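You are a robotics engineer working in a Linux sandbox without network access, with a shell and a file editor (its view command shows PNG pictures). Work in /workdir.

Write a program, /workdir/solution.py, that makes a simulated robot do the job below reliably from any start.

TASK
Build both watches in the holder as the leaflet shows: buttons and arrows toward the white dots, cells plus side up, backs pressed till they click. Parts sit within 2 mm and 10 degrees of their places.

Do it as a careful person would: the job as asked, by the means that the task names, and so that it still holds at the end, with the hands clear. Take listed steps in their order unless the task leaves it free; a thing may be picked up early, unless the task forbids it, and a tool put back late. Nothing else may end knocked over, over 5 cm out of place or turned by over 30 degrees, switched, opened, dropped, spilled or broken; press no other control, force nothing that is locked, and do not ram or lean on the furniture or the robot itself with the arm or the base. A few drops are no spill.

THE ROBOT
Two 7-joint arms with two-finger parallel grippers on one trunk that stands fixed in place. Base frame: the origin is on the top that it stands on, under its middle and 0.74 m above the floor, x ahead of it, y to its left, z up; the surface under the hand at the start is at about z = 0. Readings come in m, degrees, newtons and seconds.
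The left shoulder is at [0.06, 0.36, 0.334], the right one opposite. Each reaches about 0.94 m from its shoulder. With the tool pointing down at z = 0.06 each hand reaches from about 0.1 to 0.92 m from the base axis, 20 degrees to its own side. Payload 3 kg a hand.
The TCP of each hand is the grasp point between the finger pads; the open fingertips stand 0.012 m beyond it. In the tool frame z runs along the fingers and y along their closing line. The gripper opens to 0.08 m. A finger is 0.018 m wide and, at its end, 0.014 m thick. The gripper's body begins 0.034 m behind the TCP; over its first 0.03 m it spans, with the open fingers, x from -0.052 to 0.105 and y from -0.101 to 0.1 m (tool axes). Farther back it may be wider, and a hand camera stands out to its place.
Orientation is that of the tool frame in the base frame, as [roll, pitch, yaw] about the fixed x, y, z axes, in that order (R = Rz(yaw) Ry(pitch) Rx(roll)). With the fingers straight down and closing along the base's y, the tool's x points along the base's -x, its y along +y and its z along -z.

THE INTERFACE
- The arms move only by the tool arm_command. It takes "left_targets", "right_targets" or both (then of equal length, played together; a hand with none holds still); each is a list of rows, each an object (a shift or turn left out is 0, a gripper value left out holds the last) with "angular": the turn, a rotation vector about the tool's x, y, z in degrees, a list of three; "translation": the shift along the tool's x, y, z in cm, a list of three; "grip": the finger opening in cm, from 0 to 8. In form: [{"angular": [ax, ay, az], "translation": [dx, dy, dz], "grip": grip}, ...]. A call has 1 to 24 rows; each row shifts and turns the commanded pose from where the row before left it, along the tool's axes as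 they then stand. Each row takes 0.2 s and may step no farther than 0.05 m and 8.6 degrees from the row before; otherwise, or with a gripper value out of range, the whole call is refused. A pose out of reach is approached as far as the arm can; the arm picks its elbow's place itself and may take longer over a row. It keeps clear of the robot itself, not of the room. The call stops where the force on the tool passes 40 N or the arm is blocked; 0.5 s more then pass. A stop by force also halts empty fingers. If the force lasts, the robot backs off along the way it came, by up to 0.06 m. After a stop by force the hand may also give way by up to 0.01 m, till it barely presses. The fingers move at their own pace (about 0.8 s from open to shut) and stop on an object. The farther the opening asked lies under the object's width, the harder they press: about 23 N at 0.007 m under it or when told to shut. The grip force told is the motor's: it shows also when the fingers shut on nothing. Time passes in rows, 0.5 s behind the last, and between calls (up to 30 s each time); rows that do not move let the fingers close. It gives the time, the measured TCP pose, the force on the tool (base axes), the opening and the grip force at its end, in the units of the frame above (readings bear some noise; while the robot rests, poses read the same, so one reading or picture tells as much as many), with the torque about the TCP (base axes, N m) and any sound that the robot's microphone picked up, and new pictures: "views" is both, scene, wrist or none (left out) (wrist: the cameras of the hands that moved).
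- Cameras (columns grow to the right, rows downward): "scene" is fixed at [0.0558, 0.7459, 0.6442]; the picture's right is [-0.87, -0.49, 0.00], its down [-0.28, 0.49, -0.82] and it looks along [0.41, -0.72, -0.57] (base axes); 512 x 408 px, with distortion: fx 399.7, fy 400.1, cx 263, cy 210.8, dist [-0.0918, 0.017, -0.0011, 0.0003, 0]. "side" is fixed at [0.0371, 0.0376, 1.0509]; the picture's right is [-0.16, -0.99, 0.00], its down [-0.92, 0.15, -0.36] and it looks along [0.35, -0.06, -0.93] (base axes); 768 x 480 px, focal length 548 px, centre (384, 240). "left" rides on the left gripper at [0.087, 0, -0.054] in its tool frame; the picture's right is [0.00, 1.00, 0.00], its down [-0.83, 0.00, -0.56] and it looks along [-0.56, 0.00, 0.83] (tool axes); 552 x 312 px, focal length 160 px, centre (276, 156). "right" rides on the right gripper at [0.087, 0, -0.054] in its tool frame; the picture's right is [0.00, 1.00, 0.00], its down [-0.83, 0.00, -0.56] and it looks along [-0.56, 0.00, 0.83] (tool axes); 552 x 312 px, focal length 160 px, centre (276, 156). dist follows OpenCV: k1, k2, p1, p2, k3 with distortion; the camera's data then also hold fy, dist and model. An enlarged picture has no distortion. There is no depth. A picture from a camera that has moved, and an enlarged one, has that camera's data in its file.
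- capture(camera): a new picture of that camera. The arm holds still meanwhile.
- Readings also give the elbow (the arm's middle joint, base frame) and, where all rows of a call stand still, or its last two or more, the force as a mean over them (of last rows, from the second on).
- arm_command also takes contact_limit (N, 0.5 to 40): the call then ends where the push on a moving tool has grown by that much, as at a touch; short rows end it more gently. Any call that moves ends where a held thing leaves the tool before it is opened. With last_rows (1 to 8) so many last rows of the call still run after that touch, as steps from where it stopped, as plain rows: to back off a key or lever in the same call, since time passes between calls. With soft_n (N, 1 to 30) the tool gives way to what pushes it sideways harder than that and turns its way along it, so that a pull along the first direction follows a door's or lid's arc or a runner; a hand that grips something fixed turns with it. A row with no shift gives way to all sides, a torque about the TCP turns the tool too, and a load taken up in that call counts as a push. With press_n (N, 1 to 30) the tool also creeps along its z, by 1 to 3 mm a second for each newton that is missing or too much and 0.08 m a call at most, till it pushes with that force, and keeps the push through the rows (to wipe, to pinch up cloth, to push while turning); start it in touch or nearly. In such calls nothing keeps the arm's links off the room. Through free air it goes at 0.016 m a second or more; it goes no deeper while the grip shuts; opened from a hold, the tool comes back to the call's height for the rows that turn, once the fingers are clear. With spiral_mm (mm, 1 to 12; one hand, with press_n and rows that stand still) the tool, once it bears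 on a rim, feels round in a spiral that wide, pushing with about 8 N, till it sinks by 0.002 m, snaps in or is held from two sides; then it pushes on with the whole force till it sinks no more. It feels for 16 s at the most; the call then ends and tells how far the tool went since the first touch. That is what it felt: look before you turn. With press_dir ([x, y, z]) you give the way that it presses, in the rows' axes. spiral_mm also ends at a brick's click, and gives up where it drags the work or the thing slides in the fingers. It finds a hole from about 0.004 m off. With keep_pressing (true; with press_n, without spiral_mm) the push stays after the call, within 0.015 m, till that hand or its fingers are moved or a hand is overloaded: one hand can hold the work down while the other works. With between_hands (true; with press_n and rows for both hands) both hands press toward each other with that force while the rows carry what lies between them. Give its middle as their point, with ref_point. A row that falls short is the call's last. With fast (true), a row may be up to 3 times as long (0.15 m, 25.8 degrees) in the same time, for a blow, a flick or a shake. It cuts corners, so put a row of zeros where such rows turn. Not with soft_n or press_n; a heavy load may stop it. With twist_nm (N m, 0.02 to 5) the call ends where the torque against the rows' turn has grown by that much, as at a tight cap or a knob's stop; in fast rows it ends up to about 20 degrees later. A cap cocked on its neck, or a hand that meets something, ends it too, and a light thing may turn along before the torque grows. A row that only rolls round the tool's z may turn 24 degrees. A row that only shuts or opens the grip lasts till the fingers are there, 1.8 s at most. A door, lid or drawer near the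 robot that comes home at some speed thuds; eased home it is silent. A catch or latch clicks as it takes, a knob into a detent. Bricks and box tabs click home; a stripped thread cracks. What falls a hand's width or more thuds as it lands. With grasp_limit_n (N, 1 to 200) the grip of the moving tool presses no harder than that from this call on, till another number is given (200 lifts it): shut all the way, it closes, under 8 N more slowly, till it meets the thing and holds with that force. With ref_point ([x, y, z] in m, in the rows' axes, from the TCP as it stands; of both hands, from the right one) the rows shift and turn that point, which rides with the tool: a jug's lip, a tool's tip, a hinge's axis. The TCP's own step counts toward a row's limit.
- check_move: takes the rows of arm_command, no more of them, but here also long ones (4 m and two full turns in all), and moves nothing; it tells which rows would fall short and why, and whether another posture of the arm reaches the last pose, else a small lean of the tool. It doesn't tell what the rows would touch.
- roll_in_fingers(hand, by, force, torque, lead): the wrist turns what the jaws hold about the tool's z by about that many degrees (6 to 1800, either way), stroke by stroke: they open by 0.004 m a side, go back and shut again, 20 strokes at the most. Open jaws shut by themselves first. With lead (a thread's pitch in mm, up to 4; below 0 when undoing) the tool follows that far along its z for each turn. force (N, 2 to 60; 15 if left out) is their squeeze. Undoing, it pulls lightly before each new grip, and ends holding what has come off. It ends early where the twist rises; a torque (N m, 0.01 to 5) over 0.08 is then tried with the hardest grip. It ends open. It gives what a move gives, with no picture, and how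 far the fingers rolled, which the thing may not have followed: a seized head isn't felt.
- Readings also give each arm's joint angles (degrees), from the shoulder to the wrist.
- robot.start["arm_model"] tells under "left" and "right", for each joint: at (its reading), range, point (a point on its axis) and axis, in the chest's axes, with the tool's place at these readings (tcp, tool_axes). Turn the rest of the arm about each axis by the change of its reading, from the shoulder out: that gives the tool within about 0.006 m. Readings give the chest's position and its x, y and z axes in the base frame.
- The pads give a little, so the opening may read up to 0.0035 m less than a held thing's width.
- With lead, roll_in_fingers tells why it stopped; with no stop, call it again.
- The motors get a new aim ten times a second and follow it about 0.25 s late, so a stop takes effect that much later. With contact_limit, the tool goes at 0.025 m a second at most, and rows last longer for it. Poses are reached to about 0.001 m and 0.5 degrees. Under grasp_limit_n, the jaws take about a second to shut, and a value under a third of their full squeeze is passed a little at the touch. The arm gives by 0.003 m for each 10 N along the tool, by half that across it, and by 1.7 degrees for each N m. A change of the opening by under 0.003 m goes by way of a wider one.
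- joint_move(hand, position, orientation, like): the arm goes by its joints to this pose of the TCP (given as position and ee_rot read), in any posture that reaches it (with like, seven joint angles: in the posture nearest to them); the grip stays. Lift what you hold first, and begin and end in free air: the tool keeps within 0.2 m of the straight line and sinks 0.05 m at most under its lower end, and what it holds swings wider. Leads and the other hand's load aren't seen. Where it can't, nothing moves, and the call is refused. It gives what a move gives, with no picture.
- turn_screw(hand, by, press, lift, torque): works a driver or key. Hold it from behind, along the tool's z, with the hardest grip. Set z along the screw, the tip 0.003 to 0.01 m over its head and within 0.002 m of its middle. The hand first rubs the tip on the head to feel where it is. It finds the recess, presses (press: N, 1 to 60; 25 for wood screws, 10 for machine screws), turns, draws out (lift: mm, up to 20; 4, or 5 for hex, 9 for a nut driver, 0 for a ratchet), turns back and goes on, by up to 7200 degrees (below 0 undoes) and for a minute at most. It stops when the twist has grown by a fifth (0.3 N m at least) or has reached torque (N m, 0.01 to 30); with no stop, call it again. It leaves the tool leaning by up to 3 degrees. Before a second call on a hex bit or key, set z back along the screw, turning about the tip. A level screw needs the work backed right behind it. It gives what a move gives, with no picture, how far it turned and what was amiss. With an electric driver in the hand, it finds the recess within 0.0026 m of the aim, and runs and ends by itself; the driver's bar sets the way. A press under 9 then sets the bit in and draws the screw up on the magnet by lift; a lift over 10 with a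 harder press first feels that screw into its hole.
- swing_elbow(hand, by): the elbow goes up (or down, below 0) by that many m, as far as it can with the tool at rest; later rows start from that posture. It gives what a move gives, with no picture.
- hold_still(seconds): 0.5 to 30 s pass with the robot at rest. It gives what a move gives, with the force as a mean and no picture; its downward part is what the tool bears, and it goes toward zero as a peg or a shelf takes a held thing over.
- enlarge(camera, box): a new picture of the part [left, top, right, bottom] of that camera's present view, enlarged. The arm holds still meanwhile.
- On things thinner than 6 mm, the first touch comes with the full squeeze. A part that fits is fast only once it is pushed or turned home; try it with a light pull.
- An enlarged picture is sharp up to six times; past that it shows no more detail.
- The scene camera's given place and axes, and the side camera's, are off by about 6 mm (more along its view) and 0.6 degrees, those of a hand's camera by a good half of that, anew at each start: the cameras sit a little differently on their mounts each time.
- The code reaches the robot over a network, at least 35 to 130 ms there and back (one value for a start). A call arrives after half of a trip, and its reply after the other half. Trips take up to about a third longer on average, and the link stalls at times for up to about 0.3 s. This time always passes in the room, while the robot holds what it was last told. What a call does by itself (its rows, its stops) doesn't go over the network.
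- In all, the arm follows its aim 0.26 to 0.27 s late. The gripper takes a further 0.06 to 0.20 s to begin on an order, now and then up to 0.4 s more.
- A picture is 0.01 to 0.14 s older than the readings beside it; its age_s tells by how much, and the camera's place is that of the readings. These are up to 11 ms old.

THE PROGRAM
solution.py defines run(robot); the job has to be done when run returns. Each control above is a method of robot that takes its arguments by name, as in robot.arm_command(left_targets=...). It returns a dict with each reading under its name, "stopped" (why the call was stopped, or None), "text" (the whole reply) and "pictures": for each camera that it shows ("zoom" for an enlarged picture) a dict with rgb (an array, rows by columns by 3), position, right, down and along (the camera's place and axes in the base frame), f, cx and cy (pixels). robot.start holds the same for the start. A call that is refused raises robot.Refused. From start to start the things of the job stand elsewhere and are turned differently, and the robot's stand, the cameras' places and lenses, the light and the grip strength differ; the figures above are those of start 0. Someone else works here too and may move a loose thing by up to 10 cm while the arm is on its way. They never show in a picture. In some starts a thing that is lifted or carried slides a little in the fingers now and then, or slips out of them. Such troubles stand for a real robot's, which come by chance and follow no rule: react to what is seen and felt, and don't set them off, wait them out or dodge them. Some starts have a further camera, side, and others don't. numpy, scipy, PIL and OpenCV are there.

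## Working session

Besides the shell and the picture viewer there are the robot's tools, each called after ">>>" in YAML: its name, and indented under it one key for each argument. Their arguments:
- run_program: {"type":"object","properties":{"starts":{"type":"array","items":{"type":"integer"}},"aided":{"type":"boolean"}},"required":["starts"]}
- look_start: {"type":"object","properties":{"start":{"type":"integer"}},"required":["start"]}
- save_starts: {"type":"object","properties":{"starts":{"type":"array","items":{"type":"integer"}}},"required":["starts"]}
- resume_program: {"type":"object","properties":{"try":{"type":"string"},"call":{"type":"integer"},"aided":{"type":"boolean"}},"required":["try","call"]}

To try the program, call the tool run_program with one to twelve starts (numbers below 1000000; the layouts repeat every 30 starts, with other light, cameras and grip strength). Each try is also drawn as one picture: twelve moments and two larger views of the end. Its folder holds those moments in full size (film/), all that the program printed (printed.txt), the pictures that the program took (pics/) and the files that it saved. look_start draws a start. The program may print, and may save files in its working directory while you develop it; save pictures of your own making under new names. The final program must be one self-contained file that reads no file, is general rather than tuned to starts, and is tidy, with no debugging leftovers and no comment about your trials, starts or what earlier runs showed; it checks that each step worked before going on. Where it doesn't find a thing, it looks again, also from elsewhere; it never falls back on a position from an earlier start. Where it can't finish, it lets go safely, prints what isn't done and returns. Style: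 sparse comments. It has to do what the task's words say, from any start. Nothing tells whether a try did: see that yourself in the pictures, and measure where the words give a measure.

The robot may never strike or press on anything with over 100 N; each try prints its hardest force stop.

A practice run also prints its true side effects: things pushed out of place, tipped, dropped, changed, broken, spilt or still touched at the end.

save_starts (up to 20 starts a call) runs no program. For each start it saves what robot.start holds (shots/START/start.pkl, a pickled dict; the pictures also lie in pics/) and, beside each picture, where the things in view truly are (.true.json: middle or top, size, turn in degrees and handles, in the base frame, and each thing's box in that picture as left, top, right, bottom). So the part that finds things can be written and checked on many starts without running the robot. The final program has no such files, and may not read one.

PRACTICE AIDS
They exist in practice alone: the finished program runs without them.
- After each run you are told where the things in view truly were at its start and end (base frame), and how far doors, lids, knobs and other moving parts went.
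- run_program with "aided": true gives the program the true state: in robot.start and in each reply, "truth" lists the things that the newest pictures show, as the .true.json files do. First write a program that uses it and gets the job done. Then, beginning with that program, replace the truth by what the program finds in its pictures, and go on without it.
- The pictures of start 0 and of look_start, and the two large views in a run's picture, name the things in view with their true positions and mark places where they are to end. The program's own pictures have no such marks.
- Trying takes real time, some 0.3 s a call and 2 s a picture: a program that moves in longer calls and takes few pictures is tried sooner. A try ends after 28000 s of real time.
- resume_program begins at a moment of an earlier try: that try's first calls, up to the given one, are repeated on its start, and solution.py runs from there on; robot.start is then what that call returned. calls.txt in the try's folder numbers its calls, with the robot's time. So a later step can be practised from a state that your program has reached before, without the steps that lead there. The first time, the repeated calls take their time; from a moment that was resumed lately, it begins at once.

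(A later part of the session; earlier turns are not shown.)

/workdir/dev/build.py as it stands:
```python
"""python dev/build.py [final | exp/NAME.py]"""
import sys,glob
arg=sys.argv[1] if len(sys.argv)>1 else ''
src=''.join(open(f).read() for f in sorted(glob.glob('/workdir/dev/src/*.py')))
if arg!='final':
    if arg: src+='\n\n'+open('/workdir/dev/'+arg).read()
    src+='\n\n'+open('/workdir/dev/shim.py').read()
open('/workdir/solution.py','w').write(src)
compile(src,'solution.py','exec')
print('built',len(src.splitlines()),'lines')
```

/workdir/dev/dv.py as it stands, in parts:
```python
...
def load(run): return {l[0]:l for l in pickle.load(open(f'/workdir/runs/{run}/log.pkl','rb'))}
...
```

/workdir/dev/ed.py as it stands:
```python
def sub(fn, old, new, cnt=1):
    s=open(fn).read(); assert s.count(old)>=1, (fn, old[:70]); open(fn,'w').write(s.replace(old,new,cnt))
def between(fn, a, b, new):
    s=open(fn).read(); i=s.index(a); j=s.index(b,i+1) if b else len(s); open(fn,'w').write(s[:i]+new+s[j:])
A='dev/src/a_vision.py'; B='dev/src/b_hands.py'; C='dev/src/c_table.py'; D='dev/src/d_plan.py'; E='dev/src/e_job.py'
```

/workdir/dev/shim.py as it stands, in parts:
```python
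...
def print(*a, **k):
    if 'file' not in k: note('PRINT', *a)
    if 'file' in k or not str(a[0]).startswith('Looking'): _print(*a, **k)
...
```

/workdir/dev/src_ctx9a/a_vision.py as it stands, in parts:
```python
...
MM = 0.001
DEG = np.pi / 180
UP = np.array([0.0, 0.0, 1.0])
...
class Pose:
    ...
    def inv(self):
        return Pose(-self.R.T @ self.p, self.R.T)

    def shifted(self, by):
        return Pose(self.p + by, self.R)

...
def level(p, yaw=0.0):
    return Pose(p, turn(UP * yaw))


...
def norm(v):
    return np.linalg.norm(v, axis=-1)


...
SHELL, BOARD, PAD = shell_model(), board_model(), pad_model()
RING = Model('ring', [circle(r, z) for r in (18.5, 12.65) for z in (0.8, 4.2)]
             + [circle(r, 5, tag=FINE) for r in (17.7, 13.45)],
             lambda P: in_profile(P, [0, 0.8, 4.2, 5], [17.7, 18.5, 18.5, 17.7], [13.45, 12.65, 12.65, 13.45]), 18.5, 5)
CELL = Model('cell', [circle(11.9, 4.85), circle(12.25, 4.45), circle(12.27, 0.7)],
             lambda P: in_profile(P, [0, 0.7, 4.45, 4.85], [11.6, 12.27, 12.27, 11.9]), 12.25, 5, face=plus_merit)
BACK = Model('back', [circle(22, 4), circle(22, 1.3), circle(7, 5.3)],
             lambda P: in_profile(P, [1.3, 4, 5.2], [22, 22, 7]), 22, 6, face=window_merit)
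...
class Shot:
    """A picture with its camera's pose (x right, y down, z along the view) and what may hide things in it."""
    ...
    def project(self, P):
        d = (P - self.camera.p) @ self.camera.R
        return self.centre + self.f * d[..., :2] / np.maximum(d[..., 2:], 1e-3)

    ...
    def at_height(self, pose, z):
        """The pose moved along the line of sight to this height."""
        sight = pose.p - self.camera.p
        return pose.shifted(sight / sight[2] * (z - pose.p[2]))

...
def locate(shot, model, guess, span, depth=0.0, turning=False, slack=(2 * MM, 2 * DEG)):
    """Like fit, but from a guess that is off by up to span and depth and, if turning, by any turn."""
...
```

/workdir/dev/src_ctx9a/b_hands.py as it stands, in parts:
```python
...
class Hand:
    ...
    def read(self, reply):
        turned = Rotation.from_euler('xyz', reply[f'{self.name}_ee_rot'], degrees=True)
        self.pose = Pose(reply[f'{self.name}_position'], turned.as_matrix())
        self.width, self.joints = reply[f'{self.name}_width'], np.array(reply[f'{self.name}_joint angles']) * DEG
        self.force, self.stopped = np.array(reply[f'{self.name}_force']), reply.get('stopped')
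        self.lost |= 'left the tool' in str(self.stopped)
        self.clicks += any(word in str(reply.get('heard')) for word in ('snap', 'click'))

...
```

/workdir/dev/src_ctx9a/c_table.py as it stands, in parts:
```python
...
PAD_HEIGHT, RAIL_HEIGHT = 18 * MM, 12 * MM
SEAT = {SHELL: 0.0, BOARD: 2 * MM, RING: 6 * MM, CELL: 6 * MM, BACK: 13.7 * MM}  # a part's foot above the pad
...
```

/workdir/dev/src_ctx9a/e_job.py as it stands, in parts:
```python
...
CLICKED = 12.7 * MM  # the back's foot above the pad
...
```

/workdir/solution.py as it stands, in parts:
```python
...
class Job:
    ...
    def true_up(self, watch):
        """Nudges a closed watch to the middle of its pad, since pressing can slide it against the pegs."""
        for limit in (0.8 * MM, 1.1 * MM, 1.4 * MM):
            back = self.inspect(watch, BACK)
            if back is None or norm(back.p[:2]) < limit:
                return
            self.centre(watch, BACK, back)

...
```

```bash
cd /workdir && ls runs/040_start141/pics | tail -4; ls runs/040_start141/pics | wc -l; f=$(ls runs/040_start141/pics/*.json | tail -1); cat $f; echo; sed -n '/^class Shot/,/^def fit/p' dev/src/a_vision.py; grep -n "^def " dev/src/a_vision.py; sed -n '/^def locate/,/^def hunt/p' dev/src/a_vision.py; head -20 dev/lv.py
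```

```text
364_zoom.json
364_zoom.png
374_zoom.json
374_zoom.png
270
{"position": [0.1333, -0.1508, 0.1152], "right": [-0.9844, 0.1762, 0.0013], "down": [0.1314, 0.7292, 0.6716], "along": [0.1173, 0.6613, -0.741], "f": 579.1, "cx": 256.2, "cy": 145.2, "age_s": 0.039}
class Shot:
    """A picture with its camera's pose (x right, y down, z along the view) and what may hide things in it."""

    def __init__(self, picture, camera, screens=()):
        self.rgb = picture['rgb'].astype(np.float32)
        self.f, self.centre = picture['f'], np.array([picture['cx'], picture['cy']]) - 0.5
        self.camera, self.screens, self.maps = camera, list(screens), {}
        self.size = np.array(self.rgb.shape[1::-1])

    def project(self, P):
        d = (P - self.camera.p) @ self.camera.R
        return self.centre + self.f * d[..., :2] / np.maximum(d[..., 2:], 1e-3)

    def shows(self, uv, margin=3):
        return ((uv > margin) & (uv < self.size - 1 - margin)).all(-1)

    def sample(self, uv):
        uv = np.float32(uv)
        flat = uv.reshape(len(uv), -1, 2)
        found = cv2.remap(self.rgb, flat, None, cv2.INTER_LINEAR, borderMode=cv2.BORDER_REPLICATE)
        return found.reshape(*uv.shape[:-1], 3)

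    def scale(self, P):
        return self.f / ((P - self.camera.p) @ self.camera.R[:, 2])

    def at_height(self, pose, z):
        """The pose moved along the line of sight to this height."""
        sight = pose.p - self.camera.p
        return pose.shifted(sight / sight[2] * (z - pose.p[2]))

    def above_table(self, pose):
        return pose if pose.p[2] > -MM else self.at_height(pose, 0)

    def clear(self, P, screens=()):
        """Which points have a free line of sight."""
        reach = np.r_[0, 0.2, 0.4, 0.7, np.arange(1, 8, 0.5), np.arange(8, 90, 1.5)] * MM
        rays = P[:, None] + reach[:, None] * unit(self.camera.p - P)[:, None]
        free = self.shows(self.project(P))
        for solid, pose in [*screens, *self.screens]:
            free &= ~solid(pose.inv()(rays)).any(1)
        return free

    def edges(self, model, pose, tag=None):
        """The model's visible edge points in its own frame, and their normals in the picture."""
        tags = [tag] if tag is not None else [ROUND, KEY] + [FINE] * bool(self.scale(pose.p) * MM > 3.2)
        rows = model.rows[np.isin(model.rows[:, 7], tags)]
        points, tangents = rows[:, :3], rows[:, 3:6]
        points = points + rows[:, 6:7] * unit(np.cross(tangents, pose.inv()(self.camera.p) - points))
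        seen = self.clear(pose(points), [(model.solid, pose)])
        points = points[seen]
        along = unit(self.project(pose(points + 0.1 * MM * tangents[seen])) - self.project(pose(points)))
        return points, along[:, ::-1] * [1, -1]

    def match(self, uv, normals, width):
        """For each point, the offset along its normal to the likeliest edge, and that edge's contrast."""
        s = np.arange(-2 * width - 4, 2 * width + 4.1) / 2
        across = uv[:, None] + s[:, None] * normals[:, None]
        aside = normals[:, None, ::-1] * [1, -1]
        profile = sum(self.sample(across + k * aside) for k in (-2, -1, 0, 1, 2)) / 5
        g = 2 * norm(gaussian_filter1d(profile, 1.4, axis=1, order=1))
        mid = g[:, 1:-1]
        peak = (mid >= g[:, :-2]) & (mid > g[:, 2:]) & (abs(s[1:-1]) <= width)
        merit = peak * np.sqrt(np.minimum(mid, 30)) * np.exp(-(s[1:-1] / width) ** 2)
        k, i = merit.argmax(1) + 1, np.arange(len(uv))
        a, b, c = g[i, k - 1], g[i, k], g[i, k + 1]
        return s[k] + np.clip((a - c) / (a - 2 * b + c - 1e-9), -1, 1) / 4, b * (merit.max(1) > 0)

    def edge_maps(self, blur):
        """How edge-like each pixel is, for each of twelve directions of the normal."""
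        blur = 1.2 ** round(np.log(max(blur, 1)) / np.log(1.2))
        if blur in self.maps:
            return self.maps[blur]
        smooth = cv2.GaussianBlur(self.rgb, (0, 0), blur)
        gy, gx = np.gradient(smooth, axis=(0, 1))
        xx, xy, yy = (gx * gx).sum(2), (gx * gy).sum(2), (gy * gy).sum(2)
        g = np.array([np.sqrt(np.maximum(c * c * xx + 2 * c * s * xy + s * s * yy, 0))
                      for c, s, _ in np.float32(heading(np.arange(12) * np.pi / 12))]) * blur
        strength = g.max(0)
        crest = strength / (cv2.dilate(strength, np.ones((2 * round(2 * blur) + 1,) * 2)) + 0.1)
        g = g / (g + 4)
        self.maps[blur] = (g - np.roll(g, 6, 0)) * crest
        return self.maps[blur]


def edge_score(shot, maps, P, normals):
    uv = np.rint(shot.project(P)).astype(int)
    inside = shot.shows(uv, 0)
    uv = np.clip(uv, 0, shot.size - 1)
    k = np.rint(np.arctan2(normals[..., 1], normals[..., 0]) * 12 / np.pi).astype(int) % 12
    return (maps[k, uv[..., 1], uv[..., 0]] * inside).mean(-1)


def slide(shot, model, pose, span, depth, tag=None, steps=(MM, 0.3 * MM)):
    """The shift, within span on the level and depth along the line of sight, that best lays edges on edges."""
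    sight = pose.p - shot.camera.p
    for reach, step in zip((span, 1.2 * MM), steps):
        points, normals = shot.edges(model, pose, tag)
        if len(points) < 10:
            return pose, 0.0
        maps = shot.edge_maps(0.6 * step * shot.scale(pose.p))
        g = np.arange(-reach, reach + step / 2, step)
        shifts = np.stack(np.meshgrid(g, g, [0]), -1).reshape(-1, 1, 3)
        n = round(depth * model.radius / norm(sight) / step * 1.5)
        depths = np.arange(-n, n + 1)[:, None] / max(n, 1) * depth * unit(sight)
        every = slice(None, None, len(points) // 120 + 1)
        score = edge_score(shot, maps, pose(points[every]) + (shifts + depths)[:, :, None], normals[every])
        i, k = np.unravel_index(score.argmax(), score.shape)
        pose = pose.shifted(shifts[i, 0])
    return pose.shifted(depths[k]), score.max() * np.sqrt(len(points))


def mark_merit(shot, model, pose):
    """How much the marks (radius, angle, height, angle to plain ground) stand out from what is beside them."""
    r, angle, z, gap = model.marks.T
    here, *beside = (pose(MM * (r[:, None] * heading((angle + k * gap) * DEG) + z[:, None] * UP)) for k in (0, 1, -1))
    colour, *others = (np.log(shot.sample(shot.project(P)) + 10) for P in (here, *beside))
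    return (norm(colour - others).min(0) - 0.4) @ shot.clear(here, [(model.solid, pose)])


def spin(shot, model, pose):
    """The turn about the thing's own axis that best explains the picture."""
    maps = shot.edge_maps(0.3 * MM * shot.scale(pose.p))

    def merit(turned):
        points, normals = shot.edges(model, turned, KEY)
        return (edge_score(shot, maps, turned(points), normals) - 0.07) * len(points) if len(points) else 0
    return max((pose.spun(angle) for angle in np.arange(0, 360, 3) * DEG), key=merit)


def fit(shot, model, pose, slack, widths=(0.6, 0.4, 0.25, 0.25), tag=None):
52:def turn(vector):
56:def rotvec(R):
60:def level(p, yaw=0.0):
64:def wrap(angle):
68:def norm(v):
72:def unit(v):
76:def heading(angle):
82:def circle(r, z, x=0.0, y=0.0, tag=ROUND):
87:def line(a, b, radius=0.0, tag=ROUND):
95:def polygon(corners, z, tag=ROUND):
99:def edge_rows(points, tangents, radius, tag):
103:def in_profile(P, heights, outer, inner=None):
109:def in_box(P, middle, half, rounding=0.1):
113:def brightness(shot, pose, points):
117:def plus_merit(shot, pose):
127:def window_merit(shot, pose):
133:def plain_merit(shot, pose, radius, height):
169:def shell_model():
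187:def board_model():
198:def pad_model():
311:def edge_score(shot, maps, P, normals):
319:def slide(shot, model, pose, span, depth, tag=None, steps=(MM, 0.3 * MM)):
338:def mark_merit(shot, model, pose):
346:def spin(shot, model, pose):
356:def fit(shot, model, pose, slack, widths=(0.6, 0.4, 0.25, 0.25), tag=None):
377:def locate(shot, model, guess, span, depth=0.0, turning=False, slack=(2 * MM, 2 * DEG)):
392:def leanings(pose, step, most):
397:def hunt(shot, model, guess, span, depth, slack=(2 * MM, 3 * DEG)):
414:def follow(shot, model, pose, span, depth):
422:def identify(models, search):
def locate(shot, model, guess, span, depth=0.0, turning=False, slack=(2 * MM, 2 * DEG)):
    """Like fit, but from a guess that is off by up to span and depth and, if turning, by any turn."""
    turning = turning and model.keyed
    pose = slide(shot, model, guess, span, depth, ROUND if turning else None)[0]
    if turning:
        pose = spin(shot, model, fit(shot, model, pose, (slack[0], slack[1] / 4), tag=ROUND)[0])
        pose = fit(shot, model, pose, slack, (1.0, 0.6))[0]
        if len(model.marks):
            both = [fit(shot, model, turned, slack) for turned in (pose, pose.spun(np.pi))]
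            return max(both, key=lambda found: mark_merit(shot, model, found[0]) + 60 * found[1])
    pose, share = fit(shot, model, pose, slack)
    edge_on = unit(shot.camera.p - pose.p) @ pose.R[:, 2] < 0.25
    return pose, 0.0 if edge_on else share + model.face(shot, pose)


def leanings(pose, step, most):
    g = np.arange(-(most // step), most // step + 1) * step
    return [pose.nudged(np.array([0, 0, 0, a, b, 0]) * DEG) for a in g for b in g if np.hypot(a, b) <= most]


def hunt(shot, model, guess, span, depth, slack=(2 * MM, 3 * DEG)):
"""python dev/lv.py RUN cols scale idx...  : overlays of logged pictures"""
exec(''.join(open(f).read() for f in sorted(__import__('glob').glob('/workdir/dev/src/*.py'))))
import sys,pickle,glob
np.set_printoptions(precision=2, suppress=True, linewidth=170)
for _m in (SHELL,BOARD,CELL,BACK): globals()[_m.name.upper()+'_U']=_m.sides[1]
def show(p): return f'{p.p*1000} yaw {p.yaw/DEG:.2f} tilt {p.R[:2,2]/DEG}'
def loadlog(run): return pickle.load(open((glob.glob(f"/workdir/runs/{run}/log.pkl") or glob.glob(f"/workdir/runs/{run}*/log.pkl"))[0],"rb"))
def shot_of(l):
    rgb=cv2.imdecode(l['jpg'],1)[...,::-1]; T=Pose(*l['tool'])
    return Shot(dict(rgb=rgb,f=l['f'],cx=l['centre'][0]+.5,cy=l['centre'][1]+.5),T@Pose(*l['mount']),[(finger_solid(l['width']),T)])
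def overlay(shot,items,k=2,text=''):
    im=cv2.resize(shot.rgb,None,fx=k,fy=k,interpolation=cv2.INTER_CUBIC if k>=1 else cv2.INTER_AREA).clip(0,255).astype(np.uint8)
    for model,pose in items:
        P,n=shot.edges(model,pose)
        for q in shot.project(pose(P)): cv2.circle(im,tuple(np.rint(((q+.5)*k-.5)*16).astype(int)),12,(255,0,255),-1,cv2.LINE_AA,4)
    cv2.putText(im,text,(4,16),0,.5,(255,255,0),1,cv2.LINE_AA)
    return im
def save(ims,n,fn='/workdir/view/a.png'):
    ims=[np.uint8(np.clip(i,0,255)) for i in ims]
    while len(ims)%n: ims.append(np.zeros_like(ims[0]))
```

```bash
cd /workdir && cat > dev/fine.py <<'EOF'
"""python dev/fine.py RUN_startN hx hy hyaw : offsets of cell and back from the pad's middle, measured in a try's own pictures"""
import sys, json
args=sys.argv[1:]; sys.argv=sys.argv[:1]
exec(open('/workdir/dev/lv.py').read().split("if __name__")[0])
from multiprocessing import Pool
holder=level((float(args[1]),float(args[2]),PAD_HEIGHT),float(args[3])*DEG)
files=sorted(glob.glob(f'/workdir/runs/{args[0]}/pics/*_zoom.json'),key=lambda f:int(f.split('/')[-1].split('_')[0]))
def one(job):
    f,side=job; j=json.load(open(f)); j['rgb']=cv2.imread(f[:-4]+'png')[...,::-1]
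    cam=Pose(j['position'],Rotation.from_matrix(np.c_[j['right'],j['down'],j['along']]).as_matrix())
    shot=Shot(j,cam); pad=holder@Pose((0.045*side,0,0)); n=f.split('/')[-1][:3]
    if not 0.105<cam.p[2]<0.15 or norm(shot.project(pad.p)-shot.size/2)>60: return None
    back,s=locate(shot,BACK,pad.shifted(UP*CLICKED),9*MM,9*MM,True,(MM,3*DEG))
    if s>0.8 and back.p[2]<0.042:
        g=level(back.p-UP*CLICKED,pad.yaw); shot.screens=[(BACK.solid,back),(SHELL.solid,g)]
        base,s2=locate(shot,PAD,g,2*MM,2*MM,slack=(0.5*MM,0.5*DEG))
        return side,n,'back-pad',(base.R@base.inv()(back.p))*1000,round(s,2),round(s2,2)
    shell,s2=locate(shot,SHELL,pad,9*MM,9*MM,slack=(MM,2*DEG))
    if s2<0.6: return None
    shot.screens=[(m.solid,shell.shifted(UP*SEAT[m])) for m in (SHELL,BOARD,RING)]
    cell,s=locate(shot,CELL,shell.shifted(UP*SEAT[CELL]),2*MM,MM,slack=(MM,DEG))
    if s>0.85:
        rel=shell.inv()(shot.at_height(cell,shell.p[2]+SEAT[CELL]).p)
        return side,n,'cell-shell',shell.R@rel*1000,round(s,2),round(s2,2),(shell.R@shell.inv()(cell.p))*1000
with Pool(6) as P: res=[r for r in P.map(one,[(f,k) for k in (1,-1) for f in files[-60:]]) if r]
for r in res: print(*r)
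EOF
python dev/fine.py 040_start141 0.194 -0.052 7
```

```text
1 261 cell-shell [-0.18  0.02  6.  ] 1.01 0.94 [0.01 0.   5.77]
1 312 back-pad [ 0.31 -1.06 13.56] 0.97 0.92
1 315 back-pad [ 0.31 -1.06 13.58] 0.98 0.89
1 323 back-pad [ 0.65 -0.15 12.05] 0.98 0.93
1 324 back-pad [ 0.64 -0.15 12.06] 0.97 0.9
-1 284 cell-shell [-0.37  0.11  6.  ] 0.98 0.94 [-0.47  0.09  6.12]
-1 349 back-pad [-0.96  0.09 13.56] 0.99 0.92
-1 352 back-pad [-0.98  0.1  13.57] 0.98 0.92
-1 360 back-pad [-0.54  0.63 12.16] 0.99 0.92
-1 361 back-pad [-0.58  0.61 12.19] 0.99 0.93
-1 364 back-pad [-0.47  0.61 12.08] 0.99 0.94
-1 374 back-pad [ 0.24  0.76 12.11] 0.99 0.88
```

```bash
cd /workdir; for d in runs/039_* runs/038_*; do echo $d; head -3 $d/printed.txt; done
```

```text
runs/039_start116
1.4>0.1(c11,l0) 1.3>0.2(c13,l0) 1.0>0.4(c9,l0) 1.2>0.7(c15,l0) 0.7>0.7(c1,l0) 1.2>0.3(c13,l0) 0.8>0.8(c1,l0) 0.9>0.0(c13,l0)
[]
mishaps 0
runs/039_start121
0.9>0.8(c15,l-4) 0.4>0.4(c1,l-4) 0.8>0.8(c1,l-4) 0.7>0.7(c1,l-4) 1.3>0.6(c13,l0) 1.1>0.8(c15,l0) 1.4>0.1(c15,l0) 1.1>0.8(c11,l0)
[]
mishaps 0
runs/038_start103
0.9>0.7(c11,l0) 0.7>0.7(c1,l16) 0.9>0.9(c15,l0) 1.2>0.2(c16,l0) 1.4>0.2(c13,l0) 0.9>0.8(c1,l0) 1.4>0.1(c9,l0) 0.8>0.5(c9,l0)
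[]
mishaps 1
runs/038_start118
0.9>0.1(c15,l0) 1.4>0.4(c15,l0) 0.8>0.8(c1,l0) 1.1>0.2(c9,l0) 1.0>0.4(c11,l0) 1.4>0.4(c13,l0) 1.1>0.4(c11,l0) 1.2>0.3(c13,l0)
[]
mishaps 0
runs/038_start121
1.1>0.3(c11,l-4) 0.9>0.3(c11,l-4) 1.2>0.1(c15,l-4) 1.1>1.2(c11,l-4) 1.1>0.1(c9,l0) 1.4>0.3(c15,l0) 1.1>0.2(c15,l0) 0.8>0.2(c13,l0)
[]
mishaps 0
```

```bash
cd /workdir && python - <<'EOF'
import sys; sys.path.insert(0,'dev')
from ed import *
sub(E, "(0.8 * MM, 1.1 * MM, 1.4 * MM)", "(0.8 * MM, 0.9 * MM, MM)")
EOF
python dev/build.py final && cp solution.py dev/final_ctx9b.py && cp -r dev/src dev/src_ctx9b; sed -n '140,228p;356,376p;397,429p' solution.py; python -m pyflakes solution.py 2>&1 | head; awk 'length>128' solution.py | wc -l; grep -n "open(\|truth\|pickle\|import " solution.py
```

```text
built 1519 lines

class Model:
    """A thing's edges, its solid, marks that tell front from rear, and a rating of its upper face."""

    def __init__(self, name, edges, solid, radius=0.0, height=0.0, marks=(), raised=0.0, face=lambda shot, pose: 0):
        self.name, self.rows, self.solid = name, np.vstack(edges), lambda P: solid(P / MM - UP * raised)
        self.rows[:, 2] += raised * MM
        self.keyed, self.marks, self.face = KEY in self.rows[:, 7], np.array(marks), face
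        self.radius, self.height, self.opening = radius * MM, height * MM, (2 * radius + 10) * MM
        self.kind, self.sides = self, [self]

    def add_underside(self, *circles):
        """Describes the thing lying upside down, by the radius and height of its edges from the foot up."""
        radii, heights = np.transpose(circles)
        plain = partial(plain_merit, radius=0.8 * radii.min(), height=heights[-1])
        under = Model(self.name, [circle(*edge) for edge in circles], partial(in_profile, heights=heights, outer=radii),
                      self.radius / MM, self.height / MM, face=plain)
        under.kind, under.sides = self, self.sides
        self.sides.append(under)

    @property
    def upright(self):
        return self.kind is self

    def outline(self, pose, margin):
        rim = (self.radius + margin) * heading(np.arange(16) * np.pi / 8)
        return pose(np.r_[rim, rim + UP * self.height])


def shell_model():
    a = np.linspace(0, 2 * np.pi, 12, endpoint=False)
    button_rim = np.c_[25.6 + 0 * a, 2 * np.cos(a), 9 + 2 * np.sin(a)]
    edges = [circle(23, 14), circle(20.17, 14), edge_rows(button_rim, np.c_[0 * a, -np.sin(a), np.cos(a)], 0, KEY),
             line((22.8, 0, 9), (25.3, 0, 9), 2.6, KEY), line((16.5, -7.5, 4.5), (16.5, 7.5, 4.5), tag=KEY)]
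    for side in (-1, 1):
        edges.append(line((-9.7, 26 * side, 6.5), (9.7, 26 * side, 6.5), 0.8, KEY))
        for x in (-12, -11, 11, 12):
            edges += [line((x, 21 * side, z), (x, 27.2 * side, z), 1, KEY) for z in (4.5, 8.5)]
            edges.append(line((x, 27.2 * side, 4.5), (x, 27.2 * side, 8.5), 1, KEY))

    def solid(P):
        return (in_profile(P, [0, 2, 2.01, 8, 14], [23] * 5, [-1, -1, 19, 19, 20.17])
                | in_box(abs(P), (11.5, 23.6, 6.5), (0.5, 3.6, 2), 0.95) & (P[..., 2] > 0))
    marks = [(18.3, a, 4.6, 40) for a in (-6, 0, 6)] + [(r, 0, 11.7, 20) for r in (23.8, 24.5, 25.2)] + [(25.7, 0, 10, 20)]
    return Model('shell', edges, solid, 23, 14, marks, -0.5)


def board_model():
    outline = [tuple(p[:2]) for p in 18.5 * heading(np.linspace(29.5, 330.5, 19) * DEG)]
    edges = [circle(6.04, 4), circle(2.5, 4), polygon([(12.7, 0), (7.5, 3.55), (7.5, -3.55)], 4, KEY)]
    for x0, x1, y0, y1 in ((4, 8, 7.5, 11.5), (-11, -6, 7, 11), (-11, -7, -11, -6), (2, 8, -11, -8)):
        for d in (-0.08, 0.27):
            corners = [(x0 + d, y0 + d), (x1 - d, y0 + d), (x1 - d, y1 - d), (x0 + d, y1 - d)]
            edges.append(polygon(corners, 4, KEY))
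    edges.append(polygon(outline, 3.85))
    return Model('board', edges, lambda P: in_profile(P, [0, 3.9], [18.1, 18.1]) & (P[..., 0] < 16), 18.5, 4, (), 0.45)


def pad_model():
    edges = [circle(21, 0), circle(3.05, 0, 32, tag=KEY)]
    for x in (-18.4, 18.4):
        for y in (-20.6, 20.6):
            edges += [circle(r, z, x, y, KEY) for r, z in ((4.05, 0), (4.05, 4.6), (2, 8))]
            edges.append(line((x, y, 0.5), (x, y, 4), 4.05, KEY))

    def solid(P):
        pegs = in_profile(P - np.sign(P) * [18.4, 20.6, 0], [0, 4.6, 8], [4.05, 4.05, 2])
        return pegs | in_box(P, (0, 0, -10), (45, 39, 8.5))
    return Model('pad', edges, solid, 33, 8, [(32, 0, 0, 15)])


SHELL, BOARD, PAD = shell_model(), board_model(), pad_model()
RING = Model('ring', [circle(r, z) for r in (18.5, 12.65) for z in (0.8, 4.2)]
             + [circle(r, 5, tag=FINE) for r in (17.7, 13.45)],
             lambda P: in_profile(P, [0, 0.8, 4.2, 5], [17.7, 18.5, 18.5, 17.7], [13.45, 12.65, 12.65, 13.45]), 18.5, 5)
CELL = Model('cell', [circle(11.9, 4.85), circle(12.25, 4.45), circle(12.27, 0.7)],
             lambda P: in_profile(P, [0, 0.7, 4.45, 4.85], [11.6, 12.27, 12.27, 11.9]), 12.25, 5, face=plus_merit)
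BACK = Model('back', [circle(22, 4), circle(22, 1.3), circle(7, 5.3)],
             lambda P: in_profile(P, [1.3, 4, 5.2], [22, 22, 7]), 22, 6, face=window_merit)
SHELL.add_underside((23, 0.7), (23, 12.5), (21.7, 13.95), (17.8, 14))
BOARD.add_underside((18.35, 0.3), (18.35, 3), (17.4, 4))
CELL.add_underside((12.25, 0.5), (12.25, 4.3), (11.6, 5))
BACK.add_underside((22, 1.9), (22, 4.65), (18.6, 4.7), (17.8, 6))


# ---------------------------------------------------------------- pictures

class Shot:
    """A picture with its camera's pose (x right, y down, z along the view) and what may hide things in it."""
def fit(shot, model, pose, slack, widths=(0.6, 0.4, 0.25, 0.25), tag=None):
    """Refines a pose on the edges, given its spread in place and angle. Also gives the share of edges met."""
    start, x, slack = pose, np.zeros(6), np.repeat(slack, 3)
    for width in widths:
        points, normals = shot.edges(model, pose, tag)
        if len(points) < 20:
            return start, 0.0
        uv = shot.project(pose(points))
        offset, contrast = shot.match(uv, normals, max(2, round(width * MM * shot.scale(pose.p))))

        def misses(x):
            return ((shot.project(start.nudged(x * slack)(points)) - uv) * normals).sum(1) - offset
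        for _ in range(4):
            miss = misses(x)
            J = np.stack([(misses(x + 1e-3 * e) - miss) / 1e-3 for e in np.eye(6)], 1)
            w = np.minimum(contrast / 8, 1) / (1 + (miss / (2.5 * width)) ** 2) / 4
            x = x - np.linalg.solve(J.T @ (w[:, None] * J) + np.eye(6), J.T @ (w * miss) + x)
        pose = start.nudged(x * slack)
    return pose, float(np.mean((abs(misses(x)) < 1.2) & (contrast > 2)))


def hunt(shot, model, guess, span, depth, slack=(2 * MM, 3 * DEG)):
    """Like locate, for a thing that is turned any way and may lie askew."""
    def merit(found):
        return (found[1] - 0.5 - 0.3 * min(found[0].tilt, 10 * DEG)) * np.sqrt(len(shot.edges(model, found[0])[0]))
    best = locate(shot, model, guess, span, depth, True, slack)
    if best[1] > GOOD:
        return best
    slack = (slack[0], 8 * DEG)
    rough = [slide(shot, model, pose, span, depth, ROUND, [1.5 * MM]) for pose in leanings(level(guess.p), 9, 40)]
    for pose, _ in sorted(rough, key=lambda found: -found[1])[:4]:
        pose = fit(shot, model, pose, (5 * MM, 8 * DEG), (1.5, 1.0, 0.6), ROUND)[0]
        best = max(best, locate(shot, model, pose, MM, 8 * MM, True, slack), key=merit)
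    for pose in leanings(best[0], 3, 5):
        best = max(best, locate(shot, model, pose, 2 * MM, 8 * MM, False, slack), key=merit)
    return max(locate(shot, model, best[0], MM, MM, True, slack), best, key=merit)


def follow(shot, model, pose, span, depth):
    """Finds a thing again near its last pose, also if it has since been turned or tipped."""
    found = [locate(shot, model, pose, *within, slack=(2 * MM, 3 * DEG)) for within in ((span, depth), (0.6 * MM, 0.6 * MM))]
    if max(share for _, share in found) < GOOD:
        found.append(hunt(shot, model, pose, span, depth))
    return max(found, key=lambda result: result[1])


def identify(models, search):
    """The pose, share and model that a search fits best; a clear fit ends it."""
    found = []
    for model in dict.fromkeys(models):
        found.append((*search(model), model))
        if found[-1][1] > 0.85:
            break
    return max(found, key=lambda result: result[1])
python3.13: No module named pyflakes
0
2:from contextlib import suppress
3:from functools import partial
5:import cv2
6:import numpy as np
7:from scipy.ndimage import distance_transform_edt, gaussian_filter, gaussian_filter1d, maximum_filter, uniform_filter1d
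8:from scipy.spatial.transform import Rotation
```

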